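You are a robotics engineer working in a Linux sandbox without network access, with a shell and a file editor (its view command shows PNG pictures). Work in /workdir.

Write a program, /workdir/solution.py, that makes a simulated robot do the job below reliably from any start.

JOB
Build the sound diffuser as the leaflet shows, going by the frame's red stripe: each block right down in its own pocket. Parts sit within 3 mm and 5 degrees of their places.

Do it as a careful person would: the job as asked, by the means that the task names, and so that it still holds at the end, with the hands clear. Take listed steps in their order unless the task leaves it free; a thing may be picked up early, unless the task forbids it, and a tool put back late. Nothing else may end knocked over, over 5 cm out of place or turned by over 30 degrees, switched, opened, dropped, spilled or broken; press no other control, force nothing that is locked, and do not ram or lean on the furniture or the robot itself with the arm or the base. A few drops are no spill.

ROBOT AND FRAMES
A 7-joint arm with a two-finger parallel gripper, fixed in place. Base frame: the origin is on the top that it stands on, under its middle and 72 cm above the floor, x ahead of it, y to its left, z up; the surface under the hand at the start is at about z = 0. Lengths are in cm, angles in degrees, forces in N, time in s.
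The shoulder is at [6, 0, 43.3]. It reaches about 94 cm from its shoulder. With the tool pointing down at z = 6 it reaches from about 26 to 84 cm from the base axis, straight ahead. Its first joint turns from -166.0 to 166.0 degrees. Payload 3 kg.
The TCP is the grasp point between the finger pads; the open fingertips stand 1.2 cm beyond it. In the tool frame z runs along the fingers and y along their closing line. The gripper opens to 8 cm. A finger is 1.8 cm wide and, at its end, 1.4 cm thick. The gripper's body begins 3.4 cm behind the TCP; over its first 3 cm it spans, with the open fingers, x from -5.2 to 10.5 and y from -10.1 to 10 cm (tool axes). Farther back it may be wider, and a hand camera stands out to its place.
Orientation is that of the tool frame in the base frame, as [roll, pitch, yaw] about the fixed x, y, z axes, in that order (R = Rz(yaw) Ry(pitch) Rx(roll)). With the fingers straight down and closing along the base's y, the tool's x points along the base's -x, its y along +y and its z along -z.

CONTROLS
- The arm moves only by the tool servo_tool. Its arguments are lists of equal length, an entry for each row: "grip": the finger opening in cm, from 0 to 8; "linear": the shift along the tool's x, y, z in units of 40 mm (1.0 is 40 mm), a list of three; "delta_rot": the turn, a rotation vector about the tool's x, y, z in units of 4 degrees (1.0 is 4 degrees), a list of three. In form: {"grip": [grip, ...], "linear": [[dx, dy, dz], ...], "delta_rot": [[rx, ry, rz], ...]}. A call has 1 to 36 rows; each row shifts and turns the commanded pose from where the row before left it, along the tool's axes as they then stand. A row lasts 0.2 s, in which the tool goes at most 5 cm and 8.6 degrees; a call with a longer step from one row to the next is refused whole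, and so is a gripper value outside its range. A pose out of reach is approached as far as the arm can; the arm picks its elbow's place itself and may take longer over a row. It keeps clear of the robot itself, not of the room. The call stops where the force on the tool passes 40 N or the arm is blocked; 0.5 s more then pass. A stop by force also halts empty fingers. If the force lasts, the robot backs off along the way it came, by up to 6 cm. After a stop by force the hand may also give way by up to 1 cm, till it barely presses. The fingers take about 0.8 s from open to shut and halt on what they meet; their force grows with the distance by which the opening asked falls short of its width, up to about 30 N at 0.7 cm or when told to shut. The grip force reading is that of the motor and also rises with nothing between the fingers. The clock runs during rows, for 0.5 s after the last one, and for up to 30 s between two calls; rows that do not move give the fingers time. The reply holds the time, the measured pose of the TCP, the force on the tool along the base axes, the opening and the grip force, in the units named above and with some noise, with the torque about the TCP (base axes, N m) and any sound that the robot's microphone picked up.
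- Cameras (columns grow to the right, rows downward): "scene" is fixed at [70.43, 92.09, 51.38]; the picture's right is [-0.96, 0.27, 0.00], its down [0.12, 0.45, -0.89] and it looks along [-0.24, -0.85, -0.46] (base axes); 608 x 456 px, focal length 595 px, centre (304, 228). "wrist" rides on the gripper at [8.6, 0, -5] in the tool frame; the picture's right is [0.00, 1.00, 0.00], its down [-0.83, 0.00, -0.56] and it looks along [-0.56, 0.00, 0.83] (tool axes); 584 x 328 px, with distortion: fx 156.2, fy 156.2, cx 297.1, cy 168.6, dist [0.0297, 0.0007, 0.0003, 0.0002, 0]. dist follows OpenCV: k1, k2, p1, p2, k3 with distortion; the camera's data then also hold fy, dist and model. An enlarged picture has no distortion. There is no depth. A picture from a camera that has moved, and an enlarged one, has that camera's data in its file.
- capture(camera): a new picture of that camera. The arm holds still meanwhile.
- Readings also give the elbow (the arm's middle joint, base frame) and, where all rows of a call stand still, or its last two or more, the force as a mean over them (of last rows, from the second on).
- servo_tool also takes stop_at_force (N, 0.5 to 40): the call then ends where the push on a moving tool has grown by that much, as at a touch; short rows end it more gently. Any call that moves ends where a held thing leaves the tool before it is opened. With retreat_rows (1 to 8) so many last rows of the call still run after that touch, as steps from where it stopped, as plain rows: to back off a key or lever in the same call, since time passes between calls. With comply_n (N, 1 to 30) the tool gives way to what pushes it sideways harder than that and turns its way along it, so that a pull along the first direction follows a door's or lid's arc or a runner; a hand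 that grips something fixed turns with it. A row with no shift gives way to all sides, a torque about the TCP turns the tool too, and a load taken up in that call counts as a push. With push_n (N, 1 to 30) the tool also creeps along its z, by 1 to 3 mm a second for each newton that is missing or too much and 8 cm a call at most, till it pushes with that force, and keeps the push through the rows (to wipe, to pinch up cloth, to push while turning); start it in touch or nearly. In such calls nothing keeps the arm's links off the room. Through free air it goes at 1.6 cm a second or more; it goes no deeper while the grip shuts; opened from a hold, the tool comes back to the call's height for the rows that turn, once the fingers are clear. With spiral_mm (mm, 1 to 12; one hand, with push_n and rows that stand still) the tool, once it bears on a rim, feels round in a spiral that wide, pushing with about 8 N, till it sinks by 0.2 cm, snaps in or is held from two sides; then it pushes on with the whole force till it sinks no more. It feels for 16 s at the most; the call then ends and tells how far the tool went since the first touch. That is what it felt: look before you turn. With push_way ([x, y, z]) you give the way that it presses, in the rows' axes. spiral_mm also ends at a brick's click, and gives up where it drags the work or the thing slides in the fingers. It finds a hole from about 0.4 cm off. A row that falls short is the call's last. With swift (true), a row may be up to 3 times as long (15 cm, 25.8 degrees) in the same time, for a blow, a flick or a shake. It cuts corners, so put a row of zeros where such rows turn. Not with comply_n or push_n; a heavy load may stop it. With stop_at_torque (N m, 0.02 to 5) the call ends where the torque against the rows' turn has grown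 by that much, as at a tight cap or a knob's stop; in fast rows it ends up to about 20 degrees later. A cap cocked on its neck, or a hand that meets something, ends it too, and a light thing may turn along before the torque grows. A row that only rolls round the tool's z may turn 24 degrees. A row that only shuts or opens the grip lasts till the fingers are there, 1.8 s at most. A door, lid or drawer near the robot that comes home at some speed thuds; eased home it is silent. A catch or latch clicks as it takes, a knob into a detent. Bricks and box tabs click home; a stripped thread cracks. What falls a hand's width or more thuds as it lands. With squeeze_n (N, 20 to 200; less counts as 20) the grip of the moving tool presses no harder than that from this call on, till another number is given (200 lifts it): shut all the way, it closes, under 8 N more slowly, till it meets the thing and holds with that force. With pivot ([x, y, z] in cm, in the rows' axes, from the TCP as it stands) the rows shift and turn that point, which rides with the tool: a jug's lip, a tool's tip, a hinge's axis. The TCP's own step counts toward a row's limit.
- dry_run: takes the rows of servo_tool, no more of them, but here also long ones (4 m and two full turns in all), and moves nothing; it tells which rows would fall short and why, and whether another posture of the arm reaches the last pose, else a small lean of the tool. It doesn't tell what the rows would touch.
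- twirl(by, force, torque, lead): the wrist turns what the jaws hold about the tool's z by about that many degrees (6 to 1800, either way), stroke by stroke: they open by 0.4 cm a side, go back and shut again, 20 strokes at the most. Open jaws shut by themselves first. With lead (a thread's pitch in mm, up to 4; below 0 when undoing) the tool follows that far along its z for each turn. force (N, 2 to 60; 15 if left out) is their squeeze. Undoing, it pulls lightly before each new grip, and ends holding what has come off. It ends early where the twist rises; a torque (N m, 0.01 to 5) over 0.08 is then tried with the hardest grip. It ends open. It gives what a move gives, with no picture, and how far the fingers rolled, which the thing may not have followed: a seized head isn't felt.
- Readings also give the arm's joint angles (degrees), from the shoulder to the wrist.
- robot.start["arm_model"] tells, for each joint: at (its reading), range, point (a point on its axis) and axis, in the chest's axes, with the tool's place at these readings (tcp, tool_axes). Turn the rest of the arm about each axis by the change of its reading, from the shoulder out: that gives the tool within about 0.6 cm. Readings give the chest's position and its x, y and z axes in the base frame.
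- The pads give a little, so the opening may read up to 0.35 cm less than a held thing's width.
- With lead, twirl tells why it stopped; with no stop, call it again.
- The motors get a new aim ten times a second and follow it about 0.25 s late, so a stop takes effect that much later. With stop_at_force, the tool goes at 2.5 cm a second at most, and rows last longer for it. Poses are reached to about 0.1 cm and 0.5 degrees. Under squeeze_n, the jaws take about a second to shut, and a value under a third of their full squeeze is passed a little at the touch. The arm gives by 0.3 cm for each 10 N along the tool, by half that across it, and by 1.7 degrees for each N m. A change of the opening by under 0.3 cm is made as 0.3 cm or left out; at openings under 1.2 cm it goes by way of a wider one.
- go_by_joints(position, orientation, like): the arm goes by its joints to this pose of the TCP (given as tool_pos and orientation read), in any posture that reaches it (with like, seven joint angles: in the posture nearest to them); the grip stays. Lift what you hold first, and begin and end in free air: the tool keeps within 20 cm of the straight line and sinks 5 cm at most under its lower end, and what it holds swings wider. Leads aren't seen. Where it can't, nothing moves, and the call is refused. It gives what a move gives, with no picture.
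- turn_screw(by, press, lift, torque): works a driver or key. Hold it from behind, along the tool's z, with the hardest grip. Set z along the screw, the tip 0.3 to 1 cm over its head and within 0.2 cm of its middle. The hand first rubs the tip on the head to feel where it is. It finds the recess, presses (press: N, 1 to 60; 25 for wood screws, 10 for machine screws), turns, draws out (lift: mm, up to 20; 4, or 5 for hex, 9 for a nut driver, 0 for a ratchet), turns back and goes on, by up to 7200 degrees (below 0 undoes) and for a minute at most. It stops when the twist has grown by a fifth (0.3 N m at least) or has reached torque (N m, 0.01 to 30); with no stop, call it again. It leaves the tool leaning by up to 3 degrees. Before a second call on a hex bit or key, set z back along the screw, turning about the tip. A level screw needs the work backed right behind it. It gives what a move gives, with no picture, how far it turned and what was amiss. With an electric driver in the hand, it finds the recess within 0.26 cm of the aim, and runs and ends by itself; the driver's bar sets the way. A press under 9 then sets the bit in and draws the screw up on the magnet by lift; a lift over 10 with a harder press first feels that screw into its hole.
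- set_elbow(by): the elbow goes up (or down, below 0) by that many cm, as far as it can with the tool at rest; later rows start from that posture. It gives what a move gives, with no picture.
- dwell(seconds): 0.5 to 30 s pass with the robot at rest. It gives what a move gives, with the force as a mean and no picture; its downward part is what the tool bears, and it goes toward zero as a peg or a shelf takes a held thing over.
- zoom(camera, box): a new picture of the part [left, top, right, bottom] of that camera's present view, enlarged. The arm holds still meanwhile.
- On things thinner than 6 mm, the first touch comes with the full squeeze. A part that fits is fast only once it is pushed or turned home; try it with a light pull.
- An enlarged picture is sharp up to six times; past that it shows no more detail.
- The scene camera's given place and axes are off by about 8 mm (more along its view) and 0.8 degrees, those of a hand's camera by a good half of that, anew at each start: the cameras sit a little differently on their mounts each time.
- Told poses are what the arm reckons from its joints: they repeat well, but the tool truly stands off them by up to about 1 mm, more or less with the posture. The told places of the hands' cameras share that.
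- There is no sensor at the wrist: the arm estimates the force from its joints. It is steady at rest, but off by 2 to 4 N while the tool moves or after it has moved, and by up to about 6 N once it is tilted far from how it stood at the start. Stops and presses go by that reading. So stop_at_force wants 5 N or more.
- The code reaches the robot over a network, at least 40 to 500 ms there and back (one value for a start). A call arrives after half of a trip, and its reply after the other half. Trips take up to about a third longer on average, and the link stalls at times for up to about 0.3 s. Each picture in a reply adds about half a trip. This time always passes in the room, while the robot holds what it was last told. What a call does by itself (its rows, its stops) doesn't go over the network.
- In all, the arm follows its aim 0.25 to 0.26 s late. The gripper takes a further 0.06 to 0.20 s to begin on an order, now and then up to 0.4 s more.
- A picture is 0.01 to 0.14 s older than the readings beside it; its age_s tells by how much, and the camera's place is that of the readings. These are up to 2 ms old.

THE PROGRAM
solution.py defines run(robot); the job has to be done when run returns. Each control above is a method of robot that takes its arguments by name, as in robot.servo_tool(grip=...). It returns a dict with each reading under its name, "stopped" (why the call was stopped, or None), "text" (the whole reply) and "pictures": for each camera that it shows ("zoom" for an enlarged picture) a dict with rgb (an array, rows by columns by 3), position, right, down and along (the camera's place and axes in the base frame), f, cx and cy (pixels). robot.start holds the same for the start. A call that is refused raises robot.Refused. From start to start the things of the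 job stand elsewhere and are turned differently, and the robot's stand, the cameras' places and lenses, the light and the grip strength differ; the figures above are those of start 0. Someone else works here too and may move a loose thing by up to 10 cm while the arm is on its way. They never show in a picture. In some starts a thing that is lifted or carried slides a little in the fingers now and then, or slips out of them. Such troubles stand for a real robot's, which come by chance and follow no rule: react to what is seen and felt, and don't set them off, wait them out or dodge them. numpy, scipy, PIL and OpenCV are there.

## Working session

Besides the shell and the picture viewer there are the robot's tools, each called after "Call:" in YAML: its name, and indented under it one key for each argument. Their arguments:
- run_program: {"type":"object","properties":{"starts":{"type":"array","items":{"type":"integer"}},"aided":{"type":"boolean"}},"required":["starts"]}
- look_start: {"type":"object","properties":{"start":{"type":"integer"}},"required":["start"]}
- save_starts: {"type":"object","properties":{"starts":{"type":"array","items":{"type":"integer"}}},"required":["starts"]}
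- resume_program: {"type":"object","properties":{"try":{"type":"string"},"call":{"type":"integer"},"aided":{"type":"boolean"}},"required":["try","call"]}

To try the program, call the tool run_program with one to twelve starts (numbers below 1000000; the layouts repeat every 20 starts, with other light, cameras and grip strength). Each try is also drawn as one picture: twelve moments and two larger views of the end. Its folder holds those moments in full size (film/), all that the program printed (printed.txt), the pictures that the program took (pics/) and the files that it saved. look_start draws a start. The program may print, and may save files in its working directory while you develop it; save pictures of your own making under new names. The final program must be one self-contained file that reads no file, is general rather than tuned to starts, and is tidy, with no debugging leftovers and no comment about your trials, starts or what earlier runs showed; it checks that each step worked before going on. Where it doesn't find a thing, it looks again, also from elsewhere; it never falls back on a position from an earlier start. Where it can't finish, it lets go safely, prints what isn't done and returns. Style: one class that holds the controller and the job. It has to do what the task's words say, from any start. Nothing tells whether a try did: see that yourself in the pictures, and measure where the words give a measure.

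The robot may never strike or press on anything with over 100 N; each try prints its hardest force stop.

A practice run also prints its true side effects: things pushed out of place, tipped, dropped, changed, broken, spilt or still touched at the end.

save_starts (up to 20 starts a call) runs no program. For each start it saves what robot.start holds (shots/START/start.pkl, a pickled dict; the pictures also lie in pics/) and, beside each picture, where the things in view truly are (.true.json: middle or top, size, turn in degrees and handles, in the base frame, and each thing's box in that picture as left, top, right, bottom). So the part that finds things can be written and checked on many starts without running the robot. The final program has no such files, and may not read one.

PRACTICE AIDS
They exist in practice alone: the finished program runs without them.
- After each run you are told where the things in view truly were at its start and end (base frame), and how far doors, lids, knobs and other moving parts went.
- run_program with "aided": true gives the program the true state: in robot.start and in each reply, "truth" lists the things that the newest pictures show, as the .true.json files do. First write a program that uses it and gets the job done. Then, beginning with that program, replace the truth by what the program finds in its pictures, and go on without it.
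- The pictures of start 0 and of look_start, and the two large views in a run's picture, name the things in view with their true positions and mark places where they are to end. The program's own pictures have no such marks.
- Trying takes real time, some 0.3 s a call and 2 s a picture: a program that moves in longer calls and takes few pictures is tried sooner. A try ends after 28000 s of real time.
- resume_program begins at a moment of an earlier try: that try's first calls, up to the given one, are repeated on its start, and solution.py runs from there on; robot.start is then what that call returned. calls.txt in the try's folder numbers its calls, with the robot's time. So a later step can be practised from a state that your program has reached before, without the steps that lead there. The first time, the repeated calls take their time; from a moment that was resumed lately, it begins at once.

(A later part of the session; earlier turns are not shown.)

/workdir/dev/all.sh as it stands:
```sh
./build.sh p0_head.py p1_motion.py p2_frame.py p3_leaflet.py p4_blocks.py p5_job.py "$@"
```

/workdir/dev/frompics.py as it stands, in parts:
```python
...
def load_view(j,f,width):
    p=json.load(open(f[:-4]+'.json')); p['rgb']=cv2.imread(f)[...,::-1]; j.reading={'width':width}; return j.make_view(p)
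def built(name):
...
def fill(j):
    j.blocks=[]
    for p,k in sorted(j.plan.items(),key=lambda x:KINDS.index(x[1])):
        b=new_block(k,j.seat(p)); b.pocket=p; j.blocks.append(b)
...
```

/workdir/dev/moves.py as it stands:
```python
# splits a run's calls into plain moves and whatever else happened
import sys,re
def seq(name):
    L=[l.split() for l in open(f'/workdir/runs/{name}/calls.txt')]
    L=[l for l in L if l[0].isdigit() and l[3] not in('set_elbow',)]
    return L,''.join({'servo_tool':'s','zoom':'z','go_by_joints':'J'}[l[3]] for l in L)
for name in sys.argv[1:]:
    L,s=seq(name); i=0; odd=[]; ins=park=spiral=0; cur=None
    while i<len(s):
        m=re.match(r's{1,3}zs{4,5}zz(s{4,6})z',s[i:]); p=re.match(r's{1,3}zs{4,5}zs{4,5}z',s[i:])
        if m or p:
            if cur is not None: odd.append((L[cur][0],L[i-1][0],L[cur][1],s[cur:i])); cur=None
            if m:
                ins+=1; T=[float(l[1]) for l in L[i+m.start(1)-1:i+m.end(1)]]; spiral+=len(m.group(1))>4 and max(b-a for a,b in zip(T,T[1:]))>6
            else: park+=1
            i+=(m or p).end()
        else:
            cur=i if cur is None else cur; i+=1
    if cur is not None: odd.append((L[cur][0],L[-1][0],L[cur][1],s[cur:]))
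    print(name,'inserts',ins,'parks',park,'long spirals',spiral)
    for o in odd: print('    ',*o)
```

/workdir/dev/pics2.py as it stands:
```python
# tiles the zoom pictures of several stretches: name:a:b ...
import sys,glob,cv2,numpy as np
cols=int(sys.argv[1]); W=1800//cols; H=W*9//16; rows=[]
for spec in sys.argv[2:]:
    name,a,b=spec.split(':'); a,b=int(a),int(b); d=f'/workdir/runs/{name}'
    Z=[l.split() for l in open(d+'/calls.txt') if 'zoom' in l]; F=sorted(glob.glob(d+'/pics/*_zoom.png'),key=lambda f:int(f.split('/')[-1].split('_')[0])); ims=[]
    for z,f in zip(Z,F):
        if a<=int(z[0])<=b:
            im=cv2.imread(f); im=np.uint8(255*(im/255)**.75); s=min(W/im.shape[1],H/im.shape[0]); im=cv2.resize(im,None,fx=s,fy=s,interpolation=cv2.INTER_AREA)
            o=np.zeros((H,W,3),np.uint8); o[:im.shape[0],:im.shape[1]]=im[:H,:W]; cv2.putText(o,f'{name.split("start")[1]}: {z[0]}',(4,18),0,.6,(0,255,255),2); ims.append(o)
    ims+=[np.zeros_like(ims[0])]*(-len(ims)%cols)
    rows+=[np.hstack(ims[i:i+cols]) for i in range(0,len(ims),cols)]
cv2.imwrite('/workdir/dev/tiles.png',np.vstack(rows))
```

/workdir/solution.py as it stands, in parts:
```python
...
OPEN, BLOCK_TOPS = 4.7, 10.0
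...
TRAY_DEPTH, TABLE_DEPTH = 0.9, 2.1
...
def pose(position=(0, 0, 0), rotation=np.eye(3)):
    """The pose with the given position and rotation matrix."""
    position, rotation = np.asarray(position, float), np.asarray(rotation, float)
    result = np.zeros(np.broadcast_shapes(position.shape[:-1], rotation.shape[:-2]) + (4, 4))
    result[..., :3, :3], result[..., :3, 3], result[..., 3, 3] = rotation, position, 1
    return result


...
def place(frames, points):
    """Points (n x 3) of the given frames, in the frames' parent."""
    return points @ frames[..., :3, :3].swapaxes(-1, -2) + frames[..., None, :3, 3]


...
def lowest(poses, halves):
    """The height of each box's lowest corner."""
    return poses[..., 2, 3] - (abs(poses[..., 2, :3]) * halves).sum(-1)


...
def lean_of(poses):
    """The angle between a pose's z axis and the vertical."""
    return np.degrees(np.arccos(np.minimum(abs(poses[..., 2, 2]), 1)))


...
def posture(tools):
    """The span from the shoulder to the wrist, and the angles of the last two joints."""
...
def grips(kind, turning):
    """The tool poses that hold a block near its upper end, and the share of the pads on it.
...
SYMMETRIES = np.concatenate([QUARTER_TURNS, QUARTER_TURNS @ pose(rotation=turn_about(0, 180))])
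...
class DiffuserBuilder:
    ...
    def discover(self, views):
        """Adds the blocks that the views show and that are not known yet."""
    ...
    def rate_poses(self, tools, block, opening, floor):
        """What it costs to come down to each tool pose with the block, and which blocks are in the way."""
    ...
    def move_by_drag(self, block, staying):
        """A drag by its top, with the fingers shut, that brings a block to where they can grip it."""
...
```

```bash
cd /workdir/dev; python moves.py $(cd ../runs; ls -d 034_*); sed -n 365,452p ../runs/034_start156/calls.txt | awk '{printf "%s %s %s | ", $1,$2,substr($4,1,5)}'; python pics2.py 5 033_start148:385:385 034_start156:365:425
```

```text
034_start150 inserts 19 parks 11 long spirals 1
     1 44 6.2 szzszzszszszszszszszszszszszszszszszsz
     108 116 267.6 szszszsz
     130 133 322.7 szsz
     147 160 372.2 szssssssszszsz
     252 279 631.6 szssssssszszszszssssssszszsz
     357 409 908.2 ssssJsszsssszssssssssssssssssssssJszszsz
     461 462 1183.5 sJ
     477 482 1240.9 zssssz
     547 552 1407.9 szszsz
034_start151 inserts 19 parks 8 long spirals 0
     1 43 8.4 szzszzszszszszszszszszszszszszsszszszsz
     314 315 760.5 sJ
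     395 400 951.7 szszsz
034_start152 inserts 19 parks 8 long spirals 0
     1 43 7.0 szzszzszszszszszszszszszszszszsszszszsz
     394 399 921.9 szszsz
034_start153 inserts 19 parks 9 long spirals 0
     1 43 7.7 szzszzszszszszszszszszszszszszszszszsz
     404 409 866.1 szszsz
034_start154 inserts 19 parks 9 long spirals 0
     1 44 5.8 szzszzszszszszszszszszszszszszszszszsz
     108 121 233.4 szssssssszszsz
     369 382 805.6 szssssssszszsz
     421 434 933.3 szssssssszszsz
     448 453 984.4 szszsz
034_start155 inserts 19 parks 6 long spirals 0
     1 42 7.4 szzszzszszszszszszszszszszszszszszszsz
     367 372 810.5 szszsz
034_start156 inserts 17 parks 7 long spirals 0
     1 42 6.3 szzszzszszszszszszszszszszszszszszszsz
     131 158 311.2 szssssssszszszszssssssszszsz
     172 187 415.3 szsssszzszzssssz
     322 330 772.5 szszszsz
     371 387 893.3 szssssssszszsz
     428 452 1032.9 szszszszszszszszszszszsz
034_start157 inserts 19 parks 8 long spirals 0
     1 44 6.8 szzszzszszszszszszszszszszszszszszszsz
     146 153 322.1 szszszsz
     401 406 869.1 szszsz
034_start158 inserts 19 parks 9 long spirals 0
     1 59 7.8 szzszzszszszszszszszszszszszszszszszszszszszszszsz
     424 430 1025.2 szszsz
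034_start159 inserts 19 parks 9 long spirals 0
     1 40 5.8 szzszzszszszszszszszszszszszszszszsz
     55 68 142.5 szssssssszszsz
     145 157 364.0 szsssssszszsz
     302 316 744.0 szssssssszszsz
     448 453 1097.0 szszsz
365 874.7 zoom | 366 878.8 servo | 367 881.9 servo | 368 883.2 servo | 369 884.5 servo | 370 884.8 zoom | 371 893.3 servo | 372 893.6 zoom | 373 895.0 servo | 374 898.2 servo | 375 899.9 servo | 376 901.5 servo | 377 902.9 servo | 378 903.9 servo | 379 905.2 set_e | 380 908.7 servo | 381 909.0 zoom | 382 910.2 set_e | 383 913.7 servo | 384 914.0 zoom | 385 915.3 set_e | 386 919.7 servo | 387 920.0 zoom | 388 928.0 set_e | 389 934.3 servo | 390 934.6 zoom | 391 935.9 servo | 392 938.9 servo | 393 940.6 servo | 394 946.9 servo | 395 947.2 zoom | 396 947.9 zoom | 397 952.7 servo | 398 956.2 servo | 399 957.4 servo | 400 958.8 servo | 401 959.0 zoom | 402 967.8 servo | 403 968.1 zoom | 404 969.4 servo | 405 973.2 servo | 406 974.9 servo | 407 979.9 servo | 408 980.2 zoom | 409 986.2 servo | 410 989.6 servo | 411 991.3 servo | 412 993.1 servo | 413 993.4 zoom | 414 998.9 set_e | 415 1002.9 servo | 416 1003.2 zoom | 417 1004.5 servo | 418 1007.5 servo | 419 1008.9 servo | 420 1013.5 servo | 421 1013.8 zoom | 422 1014.5 zoom | 423 1019.3 servo | 424 1022.8 servo | 425 1024.0 servo | 426 1025.4 servo | 427 1025.7 zoom | 428 1032.9 servo | 429 1033.2 zoom | 430 1037.2 servo | 431 1037.5 zoom | 432 1043.1 servo | 433 1043.4 zoom | 434 1050.1 servo | 435 1050.4 zoom | 436 1055.0 servo | 437 1055.3 zoom | 438 1058.8 servo | 439 1059.2 zoom | 440 1064.4 set_e | 441 1069.5 servo | 442 1069.8 zoom | 443 1073.7 servo | 444 1074.0 zoom | 445 1079.6 servo | 446 1079.9 zoom | 447 1086.8 servo | 448 1087.1 zoom | 449 1091.7 servo | 450 1092.0 zoom | 451 1095.5 servo | 452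 1095.8 zoom | 
```

View /workdir/runs/034_start156/film.png

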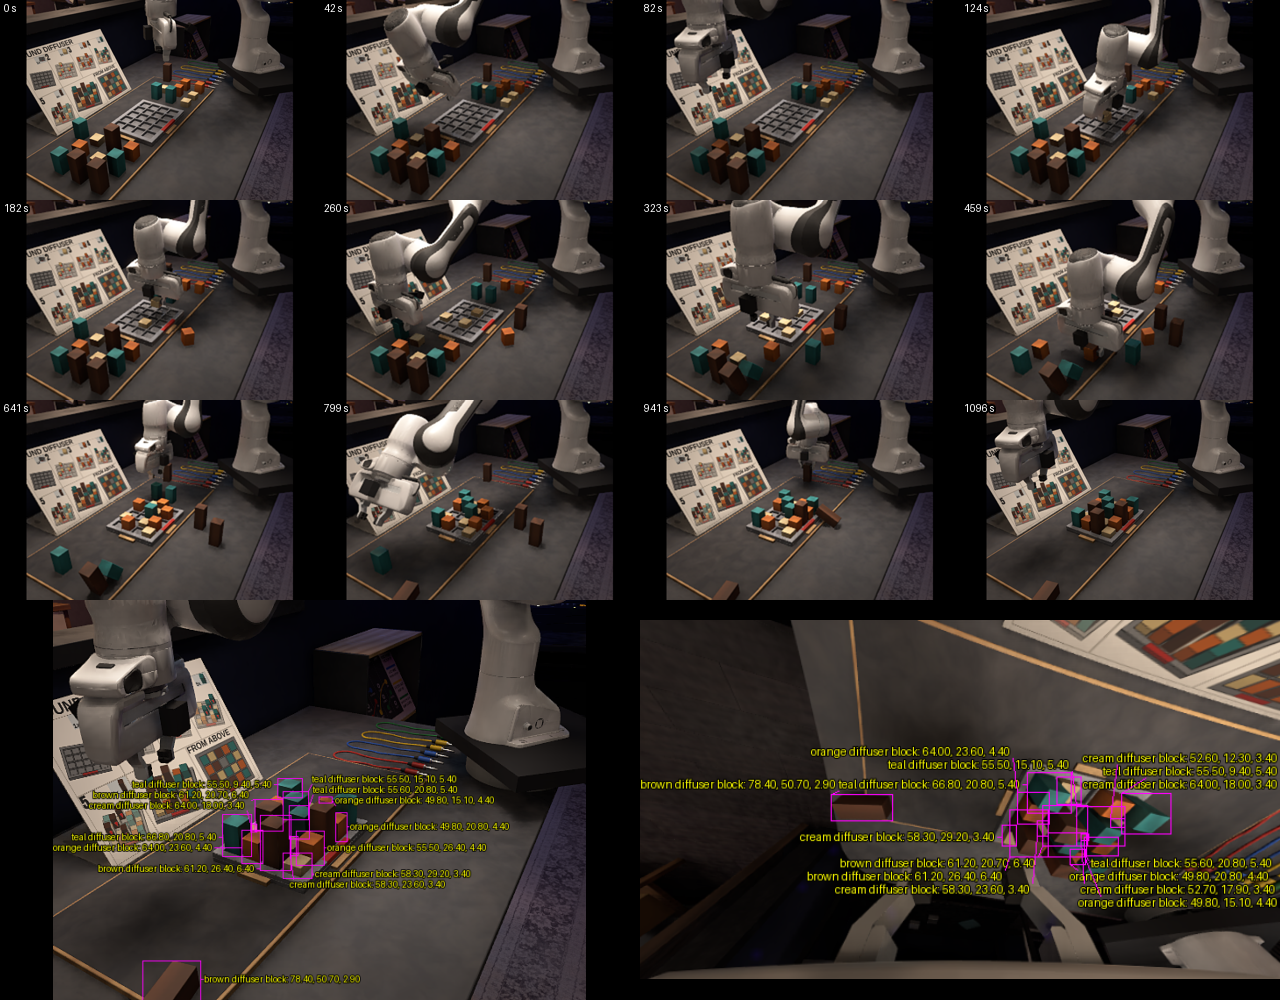

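```bash
cd /workdir/dev; python pics2.py 4 034_start156:131:158 034_start156:295:332 034_start156:428:452; sed -n 290,335p ../runs/034_start156/calls.txt | awk '{printf "%s %s %s | ", $1,$2,substr($4,1,5)}'; echo;  sed -n 352,412p ../runs/034_start150/calls.txt | awk '{printf "%s %s %s | ", $1,$2,substr($4,1,5)}'; echo; sed -n 458,486p ../runs/034_start150/calls.txt | awk '{printf "%s %s %s | ", $1,$2,substr($4,1,5)}'
```

```text
290 689.9 servo | 291 691.6 servo | 292 691.8 zoom | 293 699.3 servo | 294 699.7 zoom | 295 701.0 servo | 296 704.5 servo | 297 705.8 servo | 298 713.9 servo | 299 715.9 servo | 300 716.2 zoom | 301 721.2 servo | 302 724.6 servo | 303 725.8 servo | 304 727.8 servo | 305 728.1 zoom | 306 730.4 set_e | 307 738.6 servo | 308 739.8 servo | 309 740.1 zoom | 310 741.5 servo | 311 745.5 servo | 312 746.9 servo | 313 752.7 servo | 314 753.0 zoom | 315 753.7 zoom | 316 757.9 servo | 317 761.2 servo | 318 762.4 servo | 319 764.0 servo | 320 764.3 zoom | 321 766.5 set_e | 322 772.5 servo | 323 772.7 zoom | 324 775.2 set_e | 325 780.4 servo | 326 780.6 zoom | 327 786.1 servo | 328 786.4 zoom | 329 789.9 servo | 330 790.2 zoom | 331 799.4 servo | 332 800.8 servo | 333 801.1 zoom | 334 802.8 servo | 335 808.6 servo | 
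352 891.6 servo | 353 895.2 servo | 354 897.0 servo | 355 898.5 servo | 356 898.9 zoom | 357 908.2 servo | 358 909.9 servo | 359 914.4 servo | 360 916.1 servo | 361 930.1 go_by | 362 938.2 servo | 363 939.3 servo | 364 939.7 zoom | 365 941.2 servo | 366 946.3 servo | 367 948.1 servo | 368 954.8 servo | 369 955.2 zoom | 370 960.3 servo | 371 963.0 servo | 372 965.7 servo | 373 966.9 set_e | 374 968.4 servo | 375 969.6 set_e | 376 971.1 servo | 377 972.3 set_e | 378 973.8 servo | 379 975.0 set_e | 380 976.5 servo | 381 977.7 set_e | 382 979.2 servo | 383 980.3 set_e | 384 981.8 servo | 385 983.0 set_e | 386 984.5 servo | 387 985.7 set_e | 388 987.2 servo | 389 988.4 set_e | 390 989.9 servo | 391 991.1 set_e | 392 992.6 servo | 393 993.8 set_e | 394 995.3 servo | 395 996.5 set_e | 396 1002.8 servo | 397 1005.5 servo | 398 1007.3 servo | 399 1009.4 servo | 400 1012.6 set_e | 401 1020.8 servo | 402 1021.9 servo | 403 1023.0 go_by | 404 1030.5 servo | 405 1030.9 zoom | 406 1035.0 servo | 407 1035.4 zoom | 408 1041.9 servo | 409 1042.3 zoom | 410 1051.5 servo | 411 1051.9 zoom | 412 1053.4 servo | 
458 1177.2 servo | 459 1179.3 servo | 460 1179.7 zoom | 461 1183.5 servo | 462 1188.8 go_by | 463 1195.9 servo | 464 1196.3 zoom | 465 1197.8 servo | 466 1201.5 servo | 467 1203.3 servo | 468 1208.2 servo | 469 1208.5 zoom | 470 1209.4 zoom | 471 1213.5 servo | 472 1216.7 servo | 473 1219.5 servo | 474 1236.6 servo | 475 1239.7 servo | 476 1240.1 zoom | 477 1240.9 zoom | 478 1244.8 servo | 479 1248.1 servo | 480 1249.9 servo | 481 1251.4 servo | 482 1251.8 zoom | 483 1258.5 servo | 484 1258.9 zoom | 485 1260.4 servo | 486 1263.7 servo | 
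```

View /workdir/dev/tiles.png

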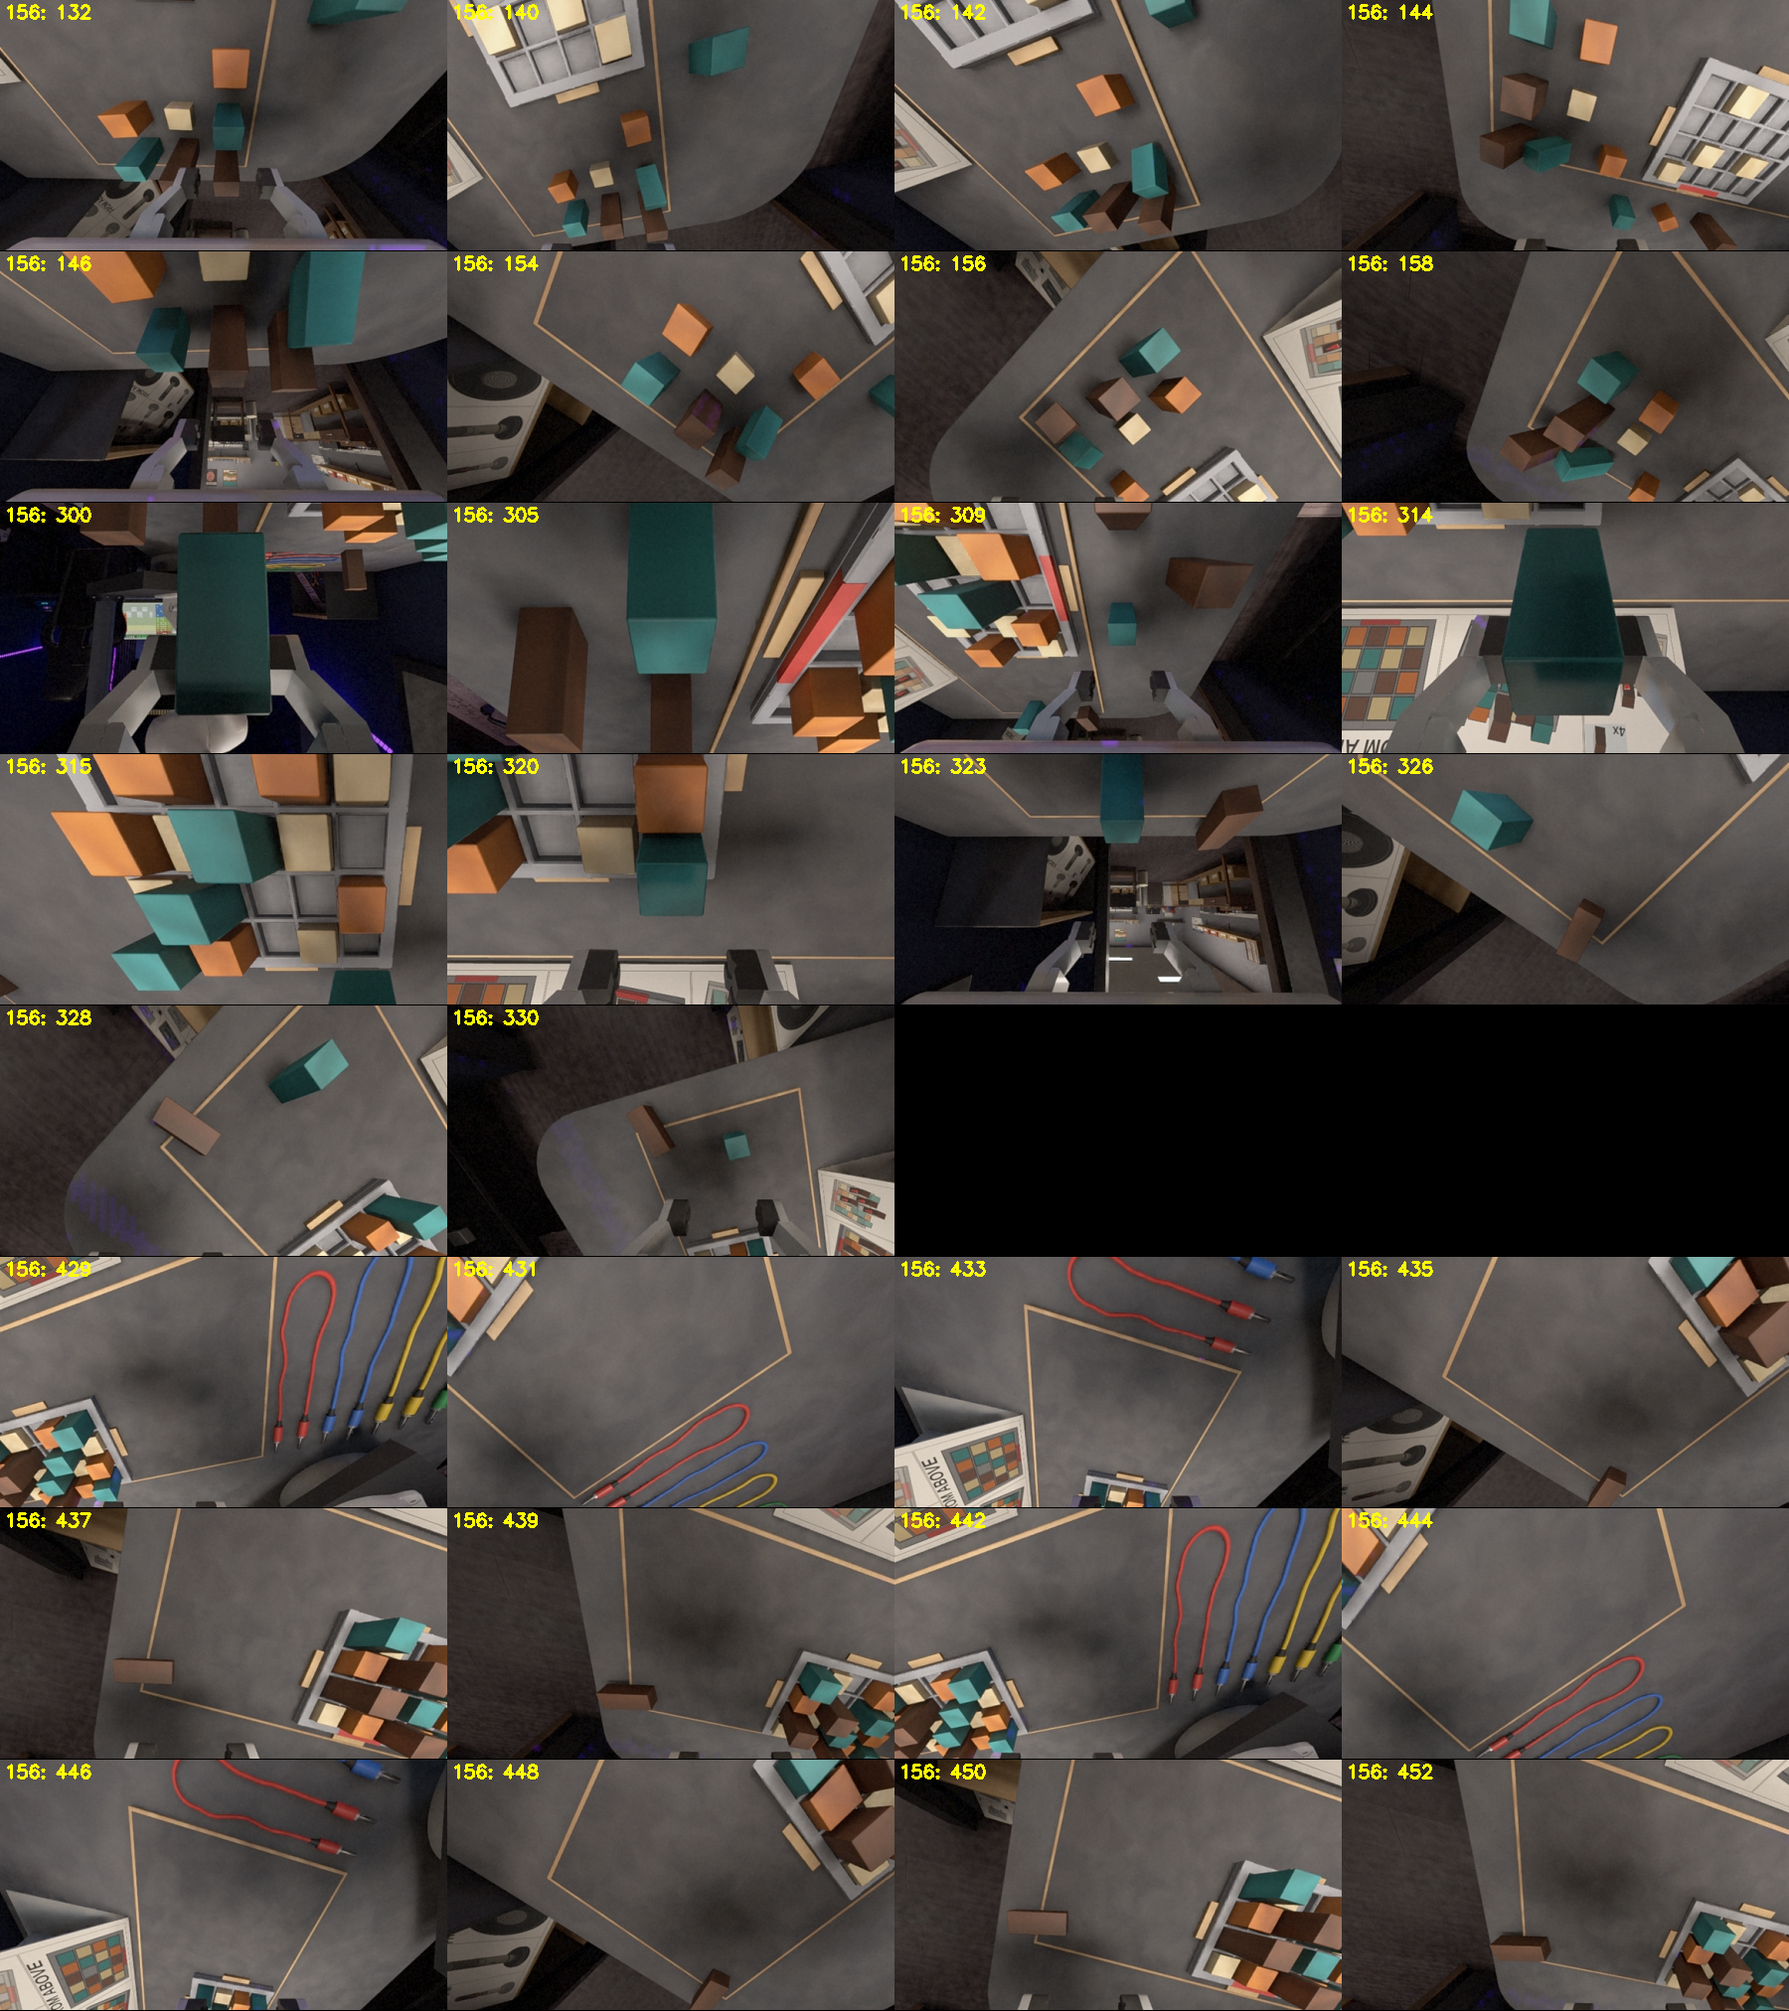

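```bash
cd /workdir/dev; cat t_resume.py t_restart.py t_state.py common.py t_drag.py; python pics2.py 4 034_start150:340:412 034_start150:458:484
```

```text
def _prepare(self):
    import pickle
    start, state = pickle.load(open(STATE, "rb"))
    now = self.robot.start
    self.robot.start = start
    self.__dict__.update(state)
    self.reading = now
    print("resumed", now["joint angles"])
    if self.held:
        block = self.held
        pocket = [p for p in self.empty_pockets() if self.plan[p] == block.kind][0]
        targets = self.seat(pocket) @ QUARTER_TURNS
        costs, in_way = self.rate_poses(targets @ inv(block.in_hand), block, SIDE + 0.6, 2.1)
        move = SimpleNamespace(block=block, pocket=pocket, target=targets[(costs + 100 * in_way.any(1)).argmin()])
        done = self.insert(move)
        print("insert", done)
        if not done: self.put_aside()
        print("let go at", self.reading["tool_pos"], self.reading["orientation"], self.reading["stopped"])
        self.let_go()
        self.look_for(block)


DiffuserBuilder.prepare = _prepare


_init = DiffuserBuilder.__init__


def _again(self, robot):
    pictures = {c: robot.capture(camera=c)["pictures"][c] for c in ("scene", "wrist")}
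    robot.start = dict(robot.start, pictures=pictures)
    _init(self, robot)


DiffuserBuilder.__init__ = _again
MOST_MOVES = 4
STATE = "/workdir/dev/state_17_42_458.pkl"
MOST_MOVES = 1
import sys,json,glob,pickle; sys.path.insert(0,'/workdir')
from solution import *
import tools
Block=lambda k,p,h=None: new_block(k,p)
def truth(s):
    out={}
    for f in glob.glob(f'/workdir/shots/{s%20}/pics/*.true.json'):
        d=json.load(open(f)); d=d if isinstance(d,list) else d['things']
        for t in d:
            if 'block' in t['name']: out[tuple(t['centre'])]=t
    res=[(t['name'].split()[0],np.array(t['centre']),t['yaw']) for t in out.values()]
    sh=-3.54 if s%20 in (0,1,9,15) else 0
    for k,p,a in (('brown',(79.3,41.7,5.5),-138),('orange',(39.5,1.8,3.5),-131),('teal',(84.1,36.9,4.5),-135)):
        p=np.array(p)+(sh,sh,0)
        if all(norm(p[:2]-q[:2])>3 for _,q,_ in res): res.append((k,p,a))
    return res
def truth_pose(k,p,a):
    if abs(p[2]-1.2-HEIGHTS[k]/2)>.8: return pose(p,turn_about(2,a)@turn_about(1,90))
    return pose(p,turn_about(2,a))
def prepared(s,run=7):
    "a builder with the frame calibrated from the collected pictures, and all views"
    st,log=tools.load(run,s); S=tools.shots(log); j=DiffuserBuilder(SimpleNamespace(start=st)); V=[]
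    for i,p,r in S: j.reading=r; V.append(j.make_view(p))
    c=(53.4,15.9,2.1) if s%20 in (0,1,9,15) else (56.9,19.5,2.1)
    j.frame=pose(c,turn_about(2,-135)); cal=[V[1]]+V[6:11]
    j.frame,ag,_=j.align(j.frame,j.measure_frame,cal,(1,1,2,1e-3,1e-3,3),(1.2,0.9,0.6,0.4,0.25,0.15,0.15),calibrate=True)
    rim = place(j.frame, flat_grid(np.linspace(-10, 10, 30), (8.4, 8.7), FRAME_TOP).reshape(-1, 3))
    j.white=np.median(np.vstack([sample(v.rgb, j.project(v, rim))[j.in_sight(v, rim)] for v in cal]),axis=0)
    a,b=j.find_plan(V[3]),j.find_plan(V[5]); j.plan=a.plan; j.leaflet=j.leaflet_box(a,b)
    return j,V
class Replay:
    "plays a logged run back to the program; raises Stop at the given call"
    class Refused(Exception): pass
    class Stop(Exception): pass
    def __init__(s,run,start,stop=10**9): s.start,s.log=tools.load(run,start); s.i=0; s.stop=min(stop,len(s.log))
    def __getattr__(s,name):
        def call(**kw):
            if s.i>=s.stop: raise s.Stop
            n,k,r=s.log[s.i]; s.i+=1
            if n!=name: print('diverged at',s.i,n,name); raise s.Stop
            if isinstance(r,str): raise s.Refused(r)
            return r
        return call
def replay(run,start,stop=10**9,module=None):
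    import solution
    m=module or solution; m.DEBUG=False
    r=Replay(run,start,stop); j=m.DiffuserBuilder(r)
    try:
        if hasattr(j,'prepare'): j.prepare()
        j.build()
    except (r.Stop,RuntimeError) as e: print('ended',r.i,repr(e))
    m.DEBUG=True
    return j,r
def overlay(j,v,box,half,im=None,col=(0,255,0),scale=1):
    im=np.uint8(np.clip(255*(v.rgb/255)**.6,0,255)).copy() if im is None else im
    a,f,s=BLOCK_EDGES
    for t in np.linspace(-1,1,9):
        for p in j.project(v,place(box,(f+s+t*a)*half)):
            if (p>0).all() and (p<v.size-1).all(): im[int(round(p[1])),int(round(p[0]))]=col
    return im
import importlib.util, io, contextlib
def old(run,s):
    sp=importlib.util.spec_from_file_location(f'old{run}_{s}',f'/workdir/runs/{run:03d}_start{s}/solution.py'); m=importlib.util.module_from_spec(sp); sys.modules[sp.name]=m; sp.loader.exec_module(m); return m
def quiet(): return contextlib.redirect_stdout(io.StringIO())


def _build(self):
    first_view = self.find_frame()
    self.read_leaflet()
    self.calibrate([first_view])
    self.survey()
    self.find_parking()
    block = min((b for b in self.blocks if b.kind == "brown"), key=lambda b: b.pose[1, 3])
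    targets = self.parking_poses(block, 33.0)[:8]
    self.make_move(self.best_move(block, targets, np.zeros(8), [], False))
    for mode, lean, across in (("n", 0, 1), ("n", 45, 1), ("p", 45, 1), ("n", 0, 0), ("n", -45, 1), ("p", 0, 1), ("n", 25, 0)):
        block = min((b for b in self.blocks if b.kind == "brown"), key=lambda b: norm(b.pose[:3, 3] - targets[0, :3, 3]))
        before = block.pose.copy()
        way = unit(block.pose[:3, 2] * (1, 1, 0))
        if across:
            way = np.cross(way, (0, 0, 1))
        goal = place(self.frame, np.array([[0, -22, 0.0]]))[0] - block.pose[:3, 3]
        way = way * np.sign(way @ goal)
        top = 2 * block.pose[2, 3] - lowest(block.pose, block.half)
        bearing = np.degrees(np.arctan2(block.pose[1, 3], block.pose[0, 3] - 6))
        heading = bearing + (180 if lean <= 0 else 100)
        tool = hand_pose((*(block.pose[:2, 3] - 0.6 * way[:2]), top), heading, lean)
        tool = tool @ pose((0.92 * np.sign(tool[2, 0]) * (lean != 0), 0, -1.2))
        self.opening = 0.0
        print("try", mode, lean, across, reachable(tool), self.travel(self.hover_over(tool, 12)))
        touched = self.feel_to(raised(tool, 1.0), raised(tool, -0.8), force=5, step=0.3)
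        print("  touched", touched, (self.tool - tool)[:3, 3].round(2), self.reading["ft_force"])
        if mode == "n":
            why = self.follow(line(self.tool, pose(5 * way) @ self.tool, 0.5), push_n=8, push_way=(-self.tool[2, :3]).tolist())
        else:
            low = raised(self.tool, -0.2)
            why = self.follow(np.concatenate([[low] * 3, line(low, pose(5 * way) @ low, 0.5)]))
        print("  dragged", why, (self.tool - tool)[:3, 3].round(2), self.reading["ft_force"], self.reading["text"][:0])
        self.rise()
        self.look_for(block)
        block = self.blocks[-1]
        print("  RESULT", mode, lean, across, (block.pose - before)[:3, 3].round(2), ((block.pose - before)[:3, 3] @ way).round(2), lean_of(block.pose).round())


DiffuserBuilder.build = _build
```

View /workdir/dev/tiles.png

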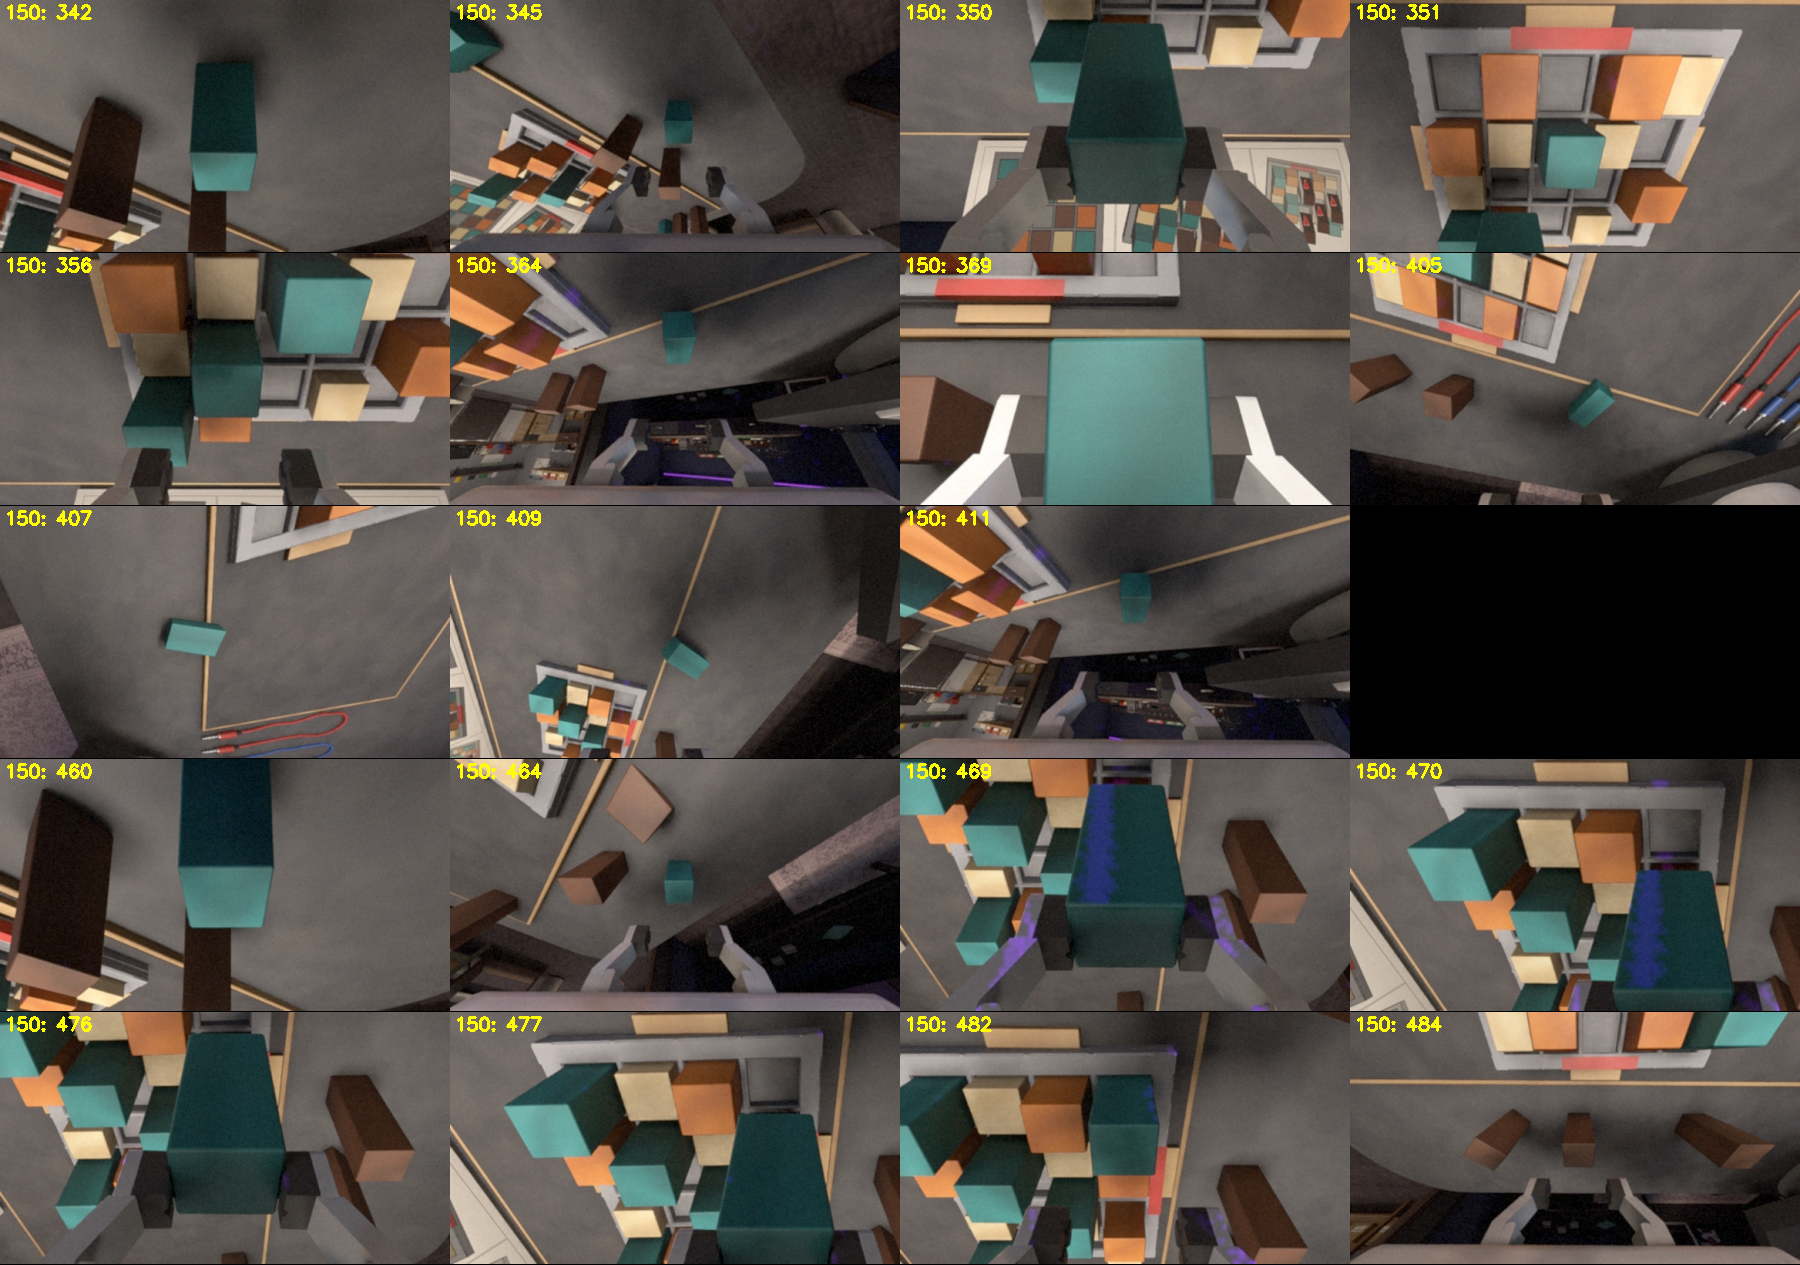

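```bash
cd /workdir/dev; ./all.sh; cat > t40.py <<'E'
from frompics import *
import solution
name='034_start156'
j,P,ag=built(name); fill(j); j.filled_by_hand=set(j.plan)-{(0,2)}
j.blocks=[b for b in j.blocks if b.pocket!=(0,2)]
print(ag,j.frame[:3,3])
V=[load_view(j,f,4.1) for c,f in P[-6:]]
j.parking=np.array([place(j.frame,np.array([[x,-17.,-TABLE_DEPTH]]))[0] for x in range(-20,14,2)])
j.discover(V)
b=j.blocks[-1]; print(b.kind,b.pose.round(2))
j.reading={'width':4.1,'tool_pos':np.array([50,10,30.]),'orientation':[180,0,180]}
d={k:v for k,v in j.__dict__.items() if k not in('robot',)}
pickle.dump(d,open('state156.pkl','wb'))
holds,share=grips('brown',True)
picks=(b.pose@SYMMETRIES)[:,None]@holds
span=posture(picks)[0]; ok=picks[...,2,2]<-.45
i=np.argsort(np.where(ok,span,1e3).ravel())[:8]
for k in i:
    t=picks.reshape(-1,4,4)[k]; print(t[:3,3].round(2),lean_of(t).round(),np.round(posture(t),1),share[k%len(share)].round(2), j.rate_poses(t[None],b,OPEN,lowest(b.pose,b.half))[0])
print(j.move_by_drag(b,[]))
E
python t40.py
```

```text
0.9010566762728146 [56.9346843  19.33680966  2.09137951]
  guess brown 0.48 [77.07 48.4   5.46] 0.0 0.38 0.63
  guess brown 0.86 [78.45 50.62  2.81] 90.0 0.9 1.22
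  found brown [78.45 50.62  2.81] 90.0
brown [[ 0.   -0.85  0.53 78.45]
 [ 0.    0.53  0.85 50.62]
 [-1.   -0.    0.    2.81]
 [ 0.    0.    0.    1.  ]]
[76.16 46.98  3.51] 53.0 [ 70.9   2.6 -66.9] 0.5 [inf]
[76.16 46.98  3.51] 53.0 [ 70.9   2.6 113.1] 0.5 [inf]
[76.16 46.98  3.51] 60.0 [70.9  0.2 96.8] 0.5 [inf]
[76.16 46.98  3.51] 60.0 [ 70.9   0.2 -83.2] 0.5 [inf]
[76.3  47.2   3.96] 53.0 [ 70.9   2.8 113.8] 0.55 [inf]
[76.3  47.2   3.96] 53.0 [ 70.9   2.8 -66.2] 0.55 [inf]
[76.3  47.2   3.96] 60.0 [70.9  0.3 97.7] 0.55 [inf]
[76.3  47.2   3.96] 60.0 [ 70.9   0.3 -82.3] 0.55 [inf]
None
```

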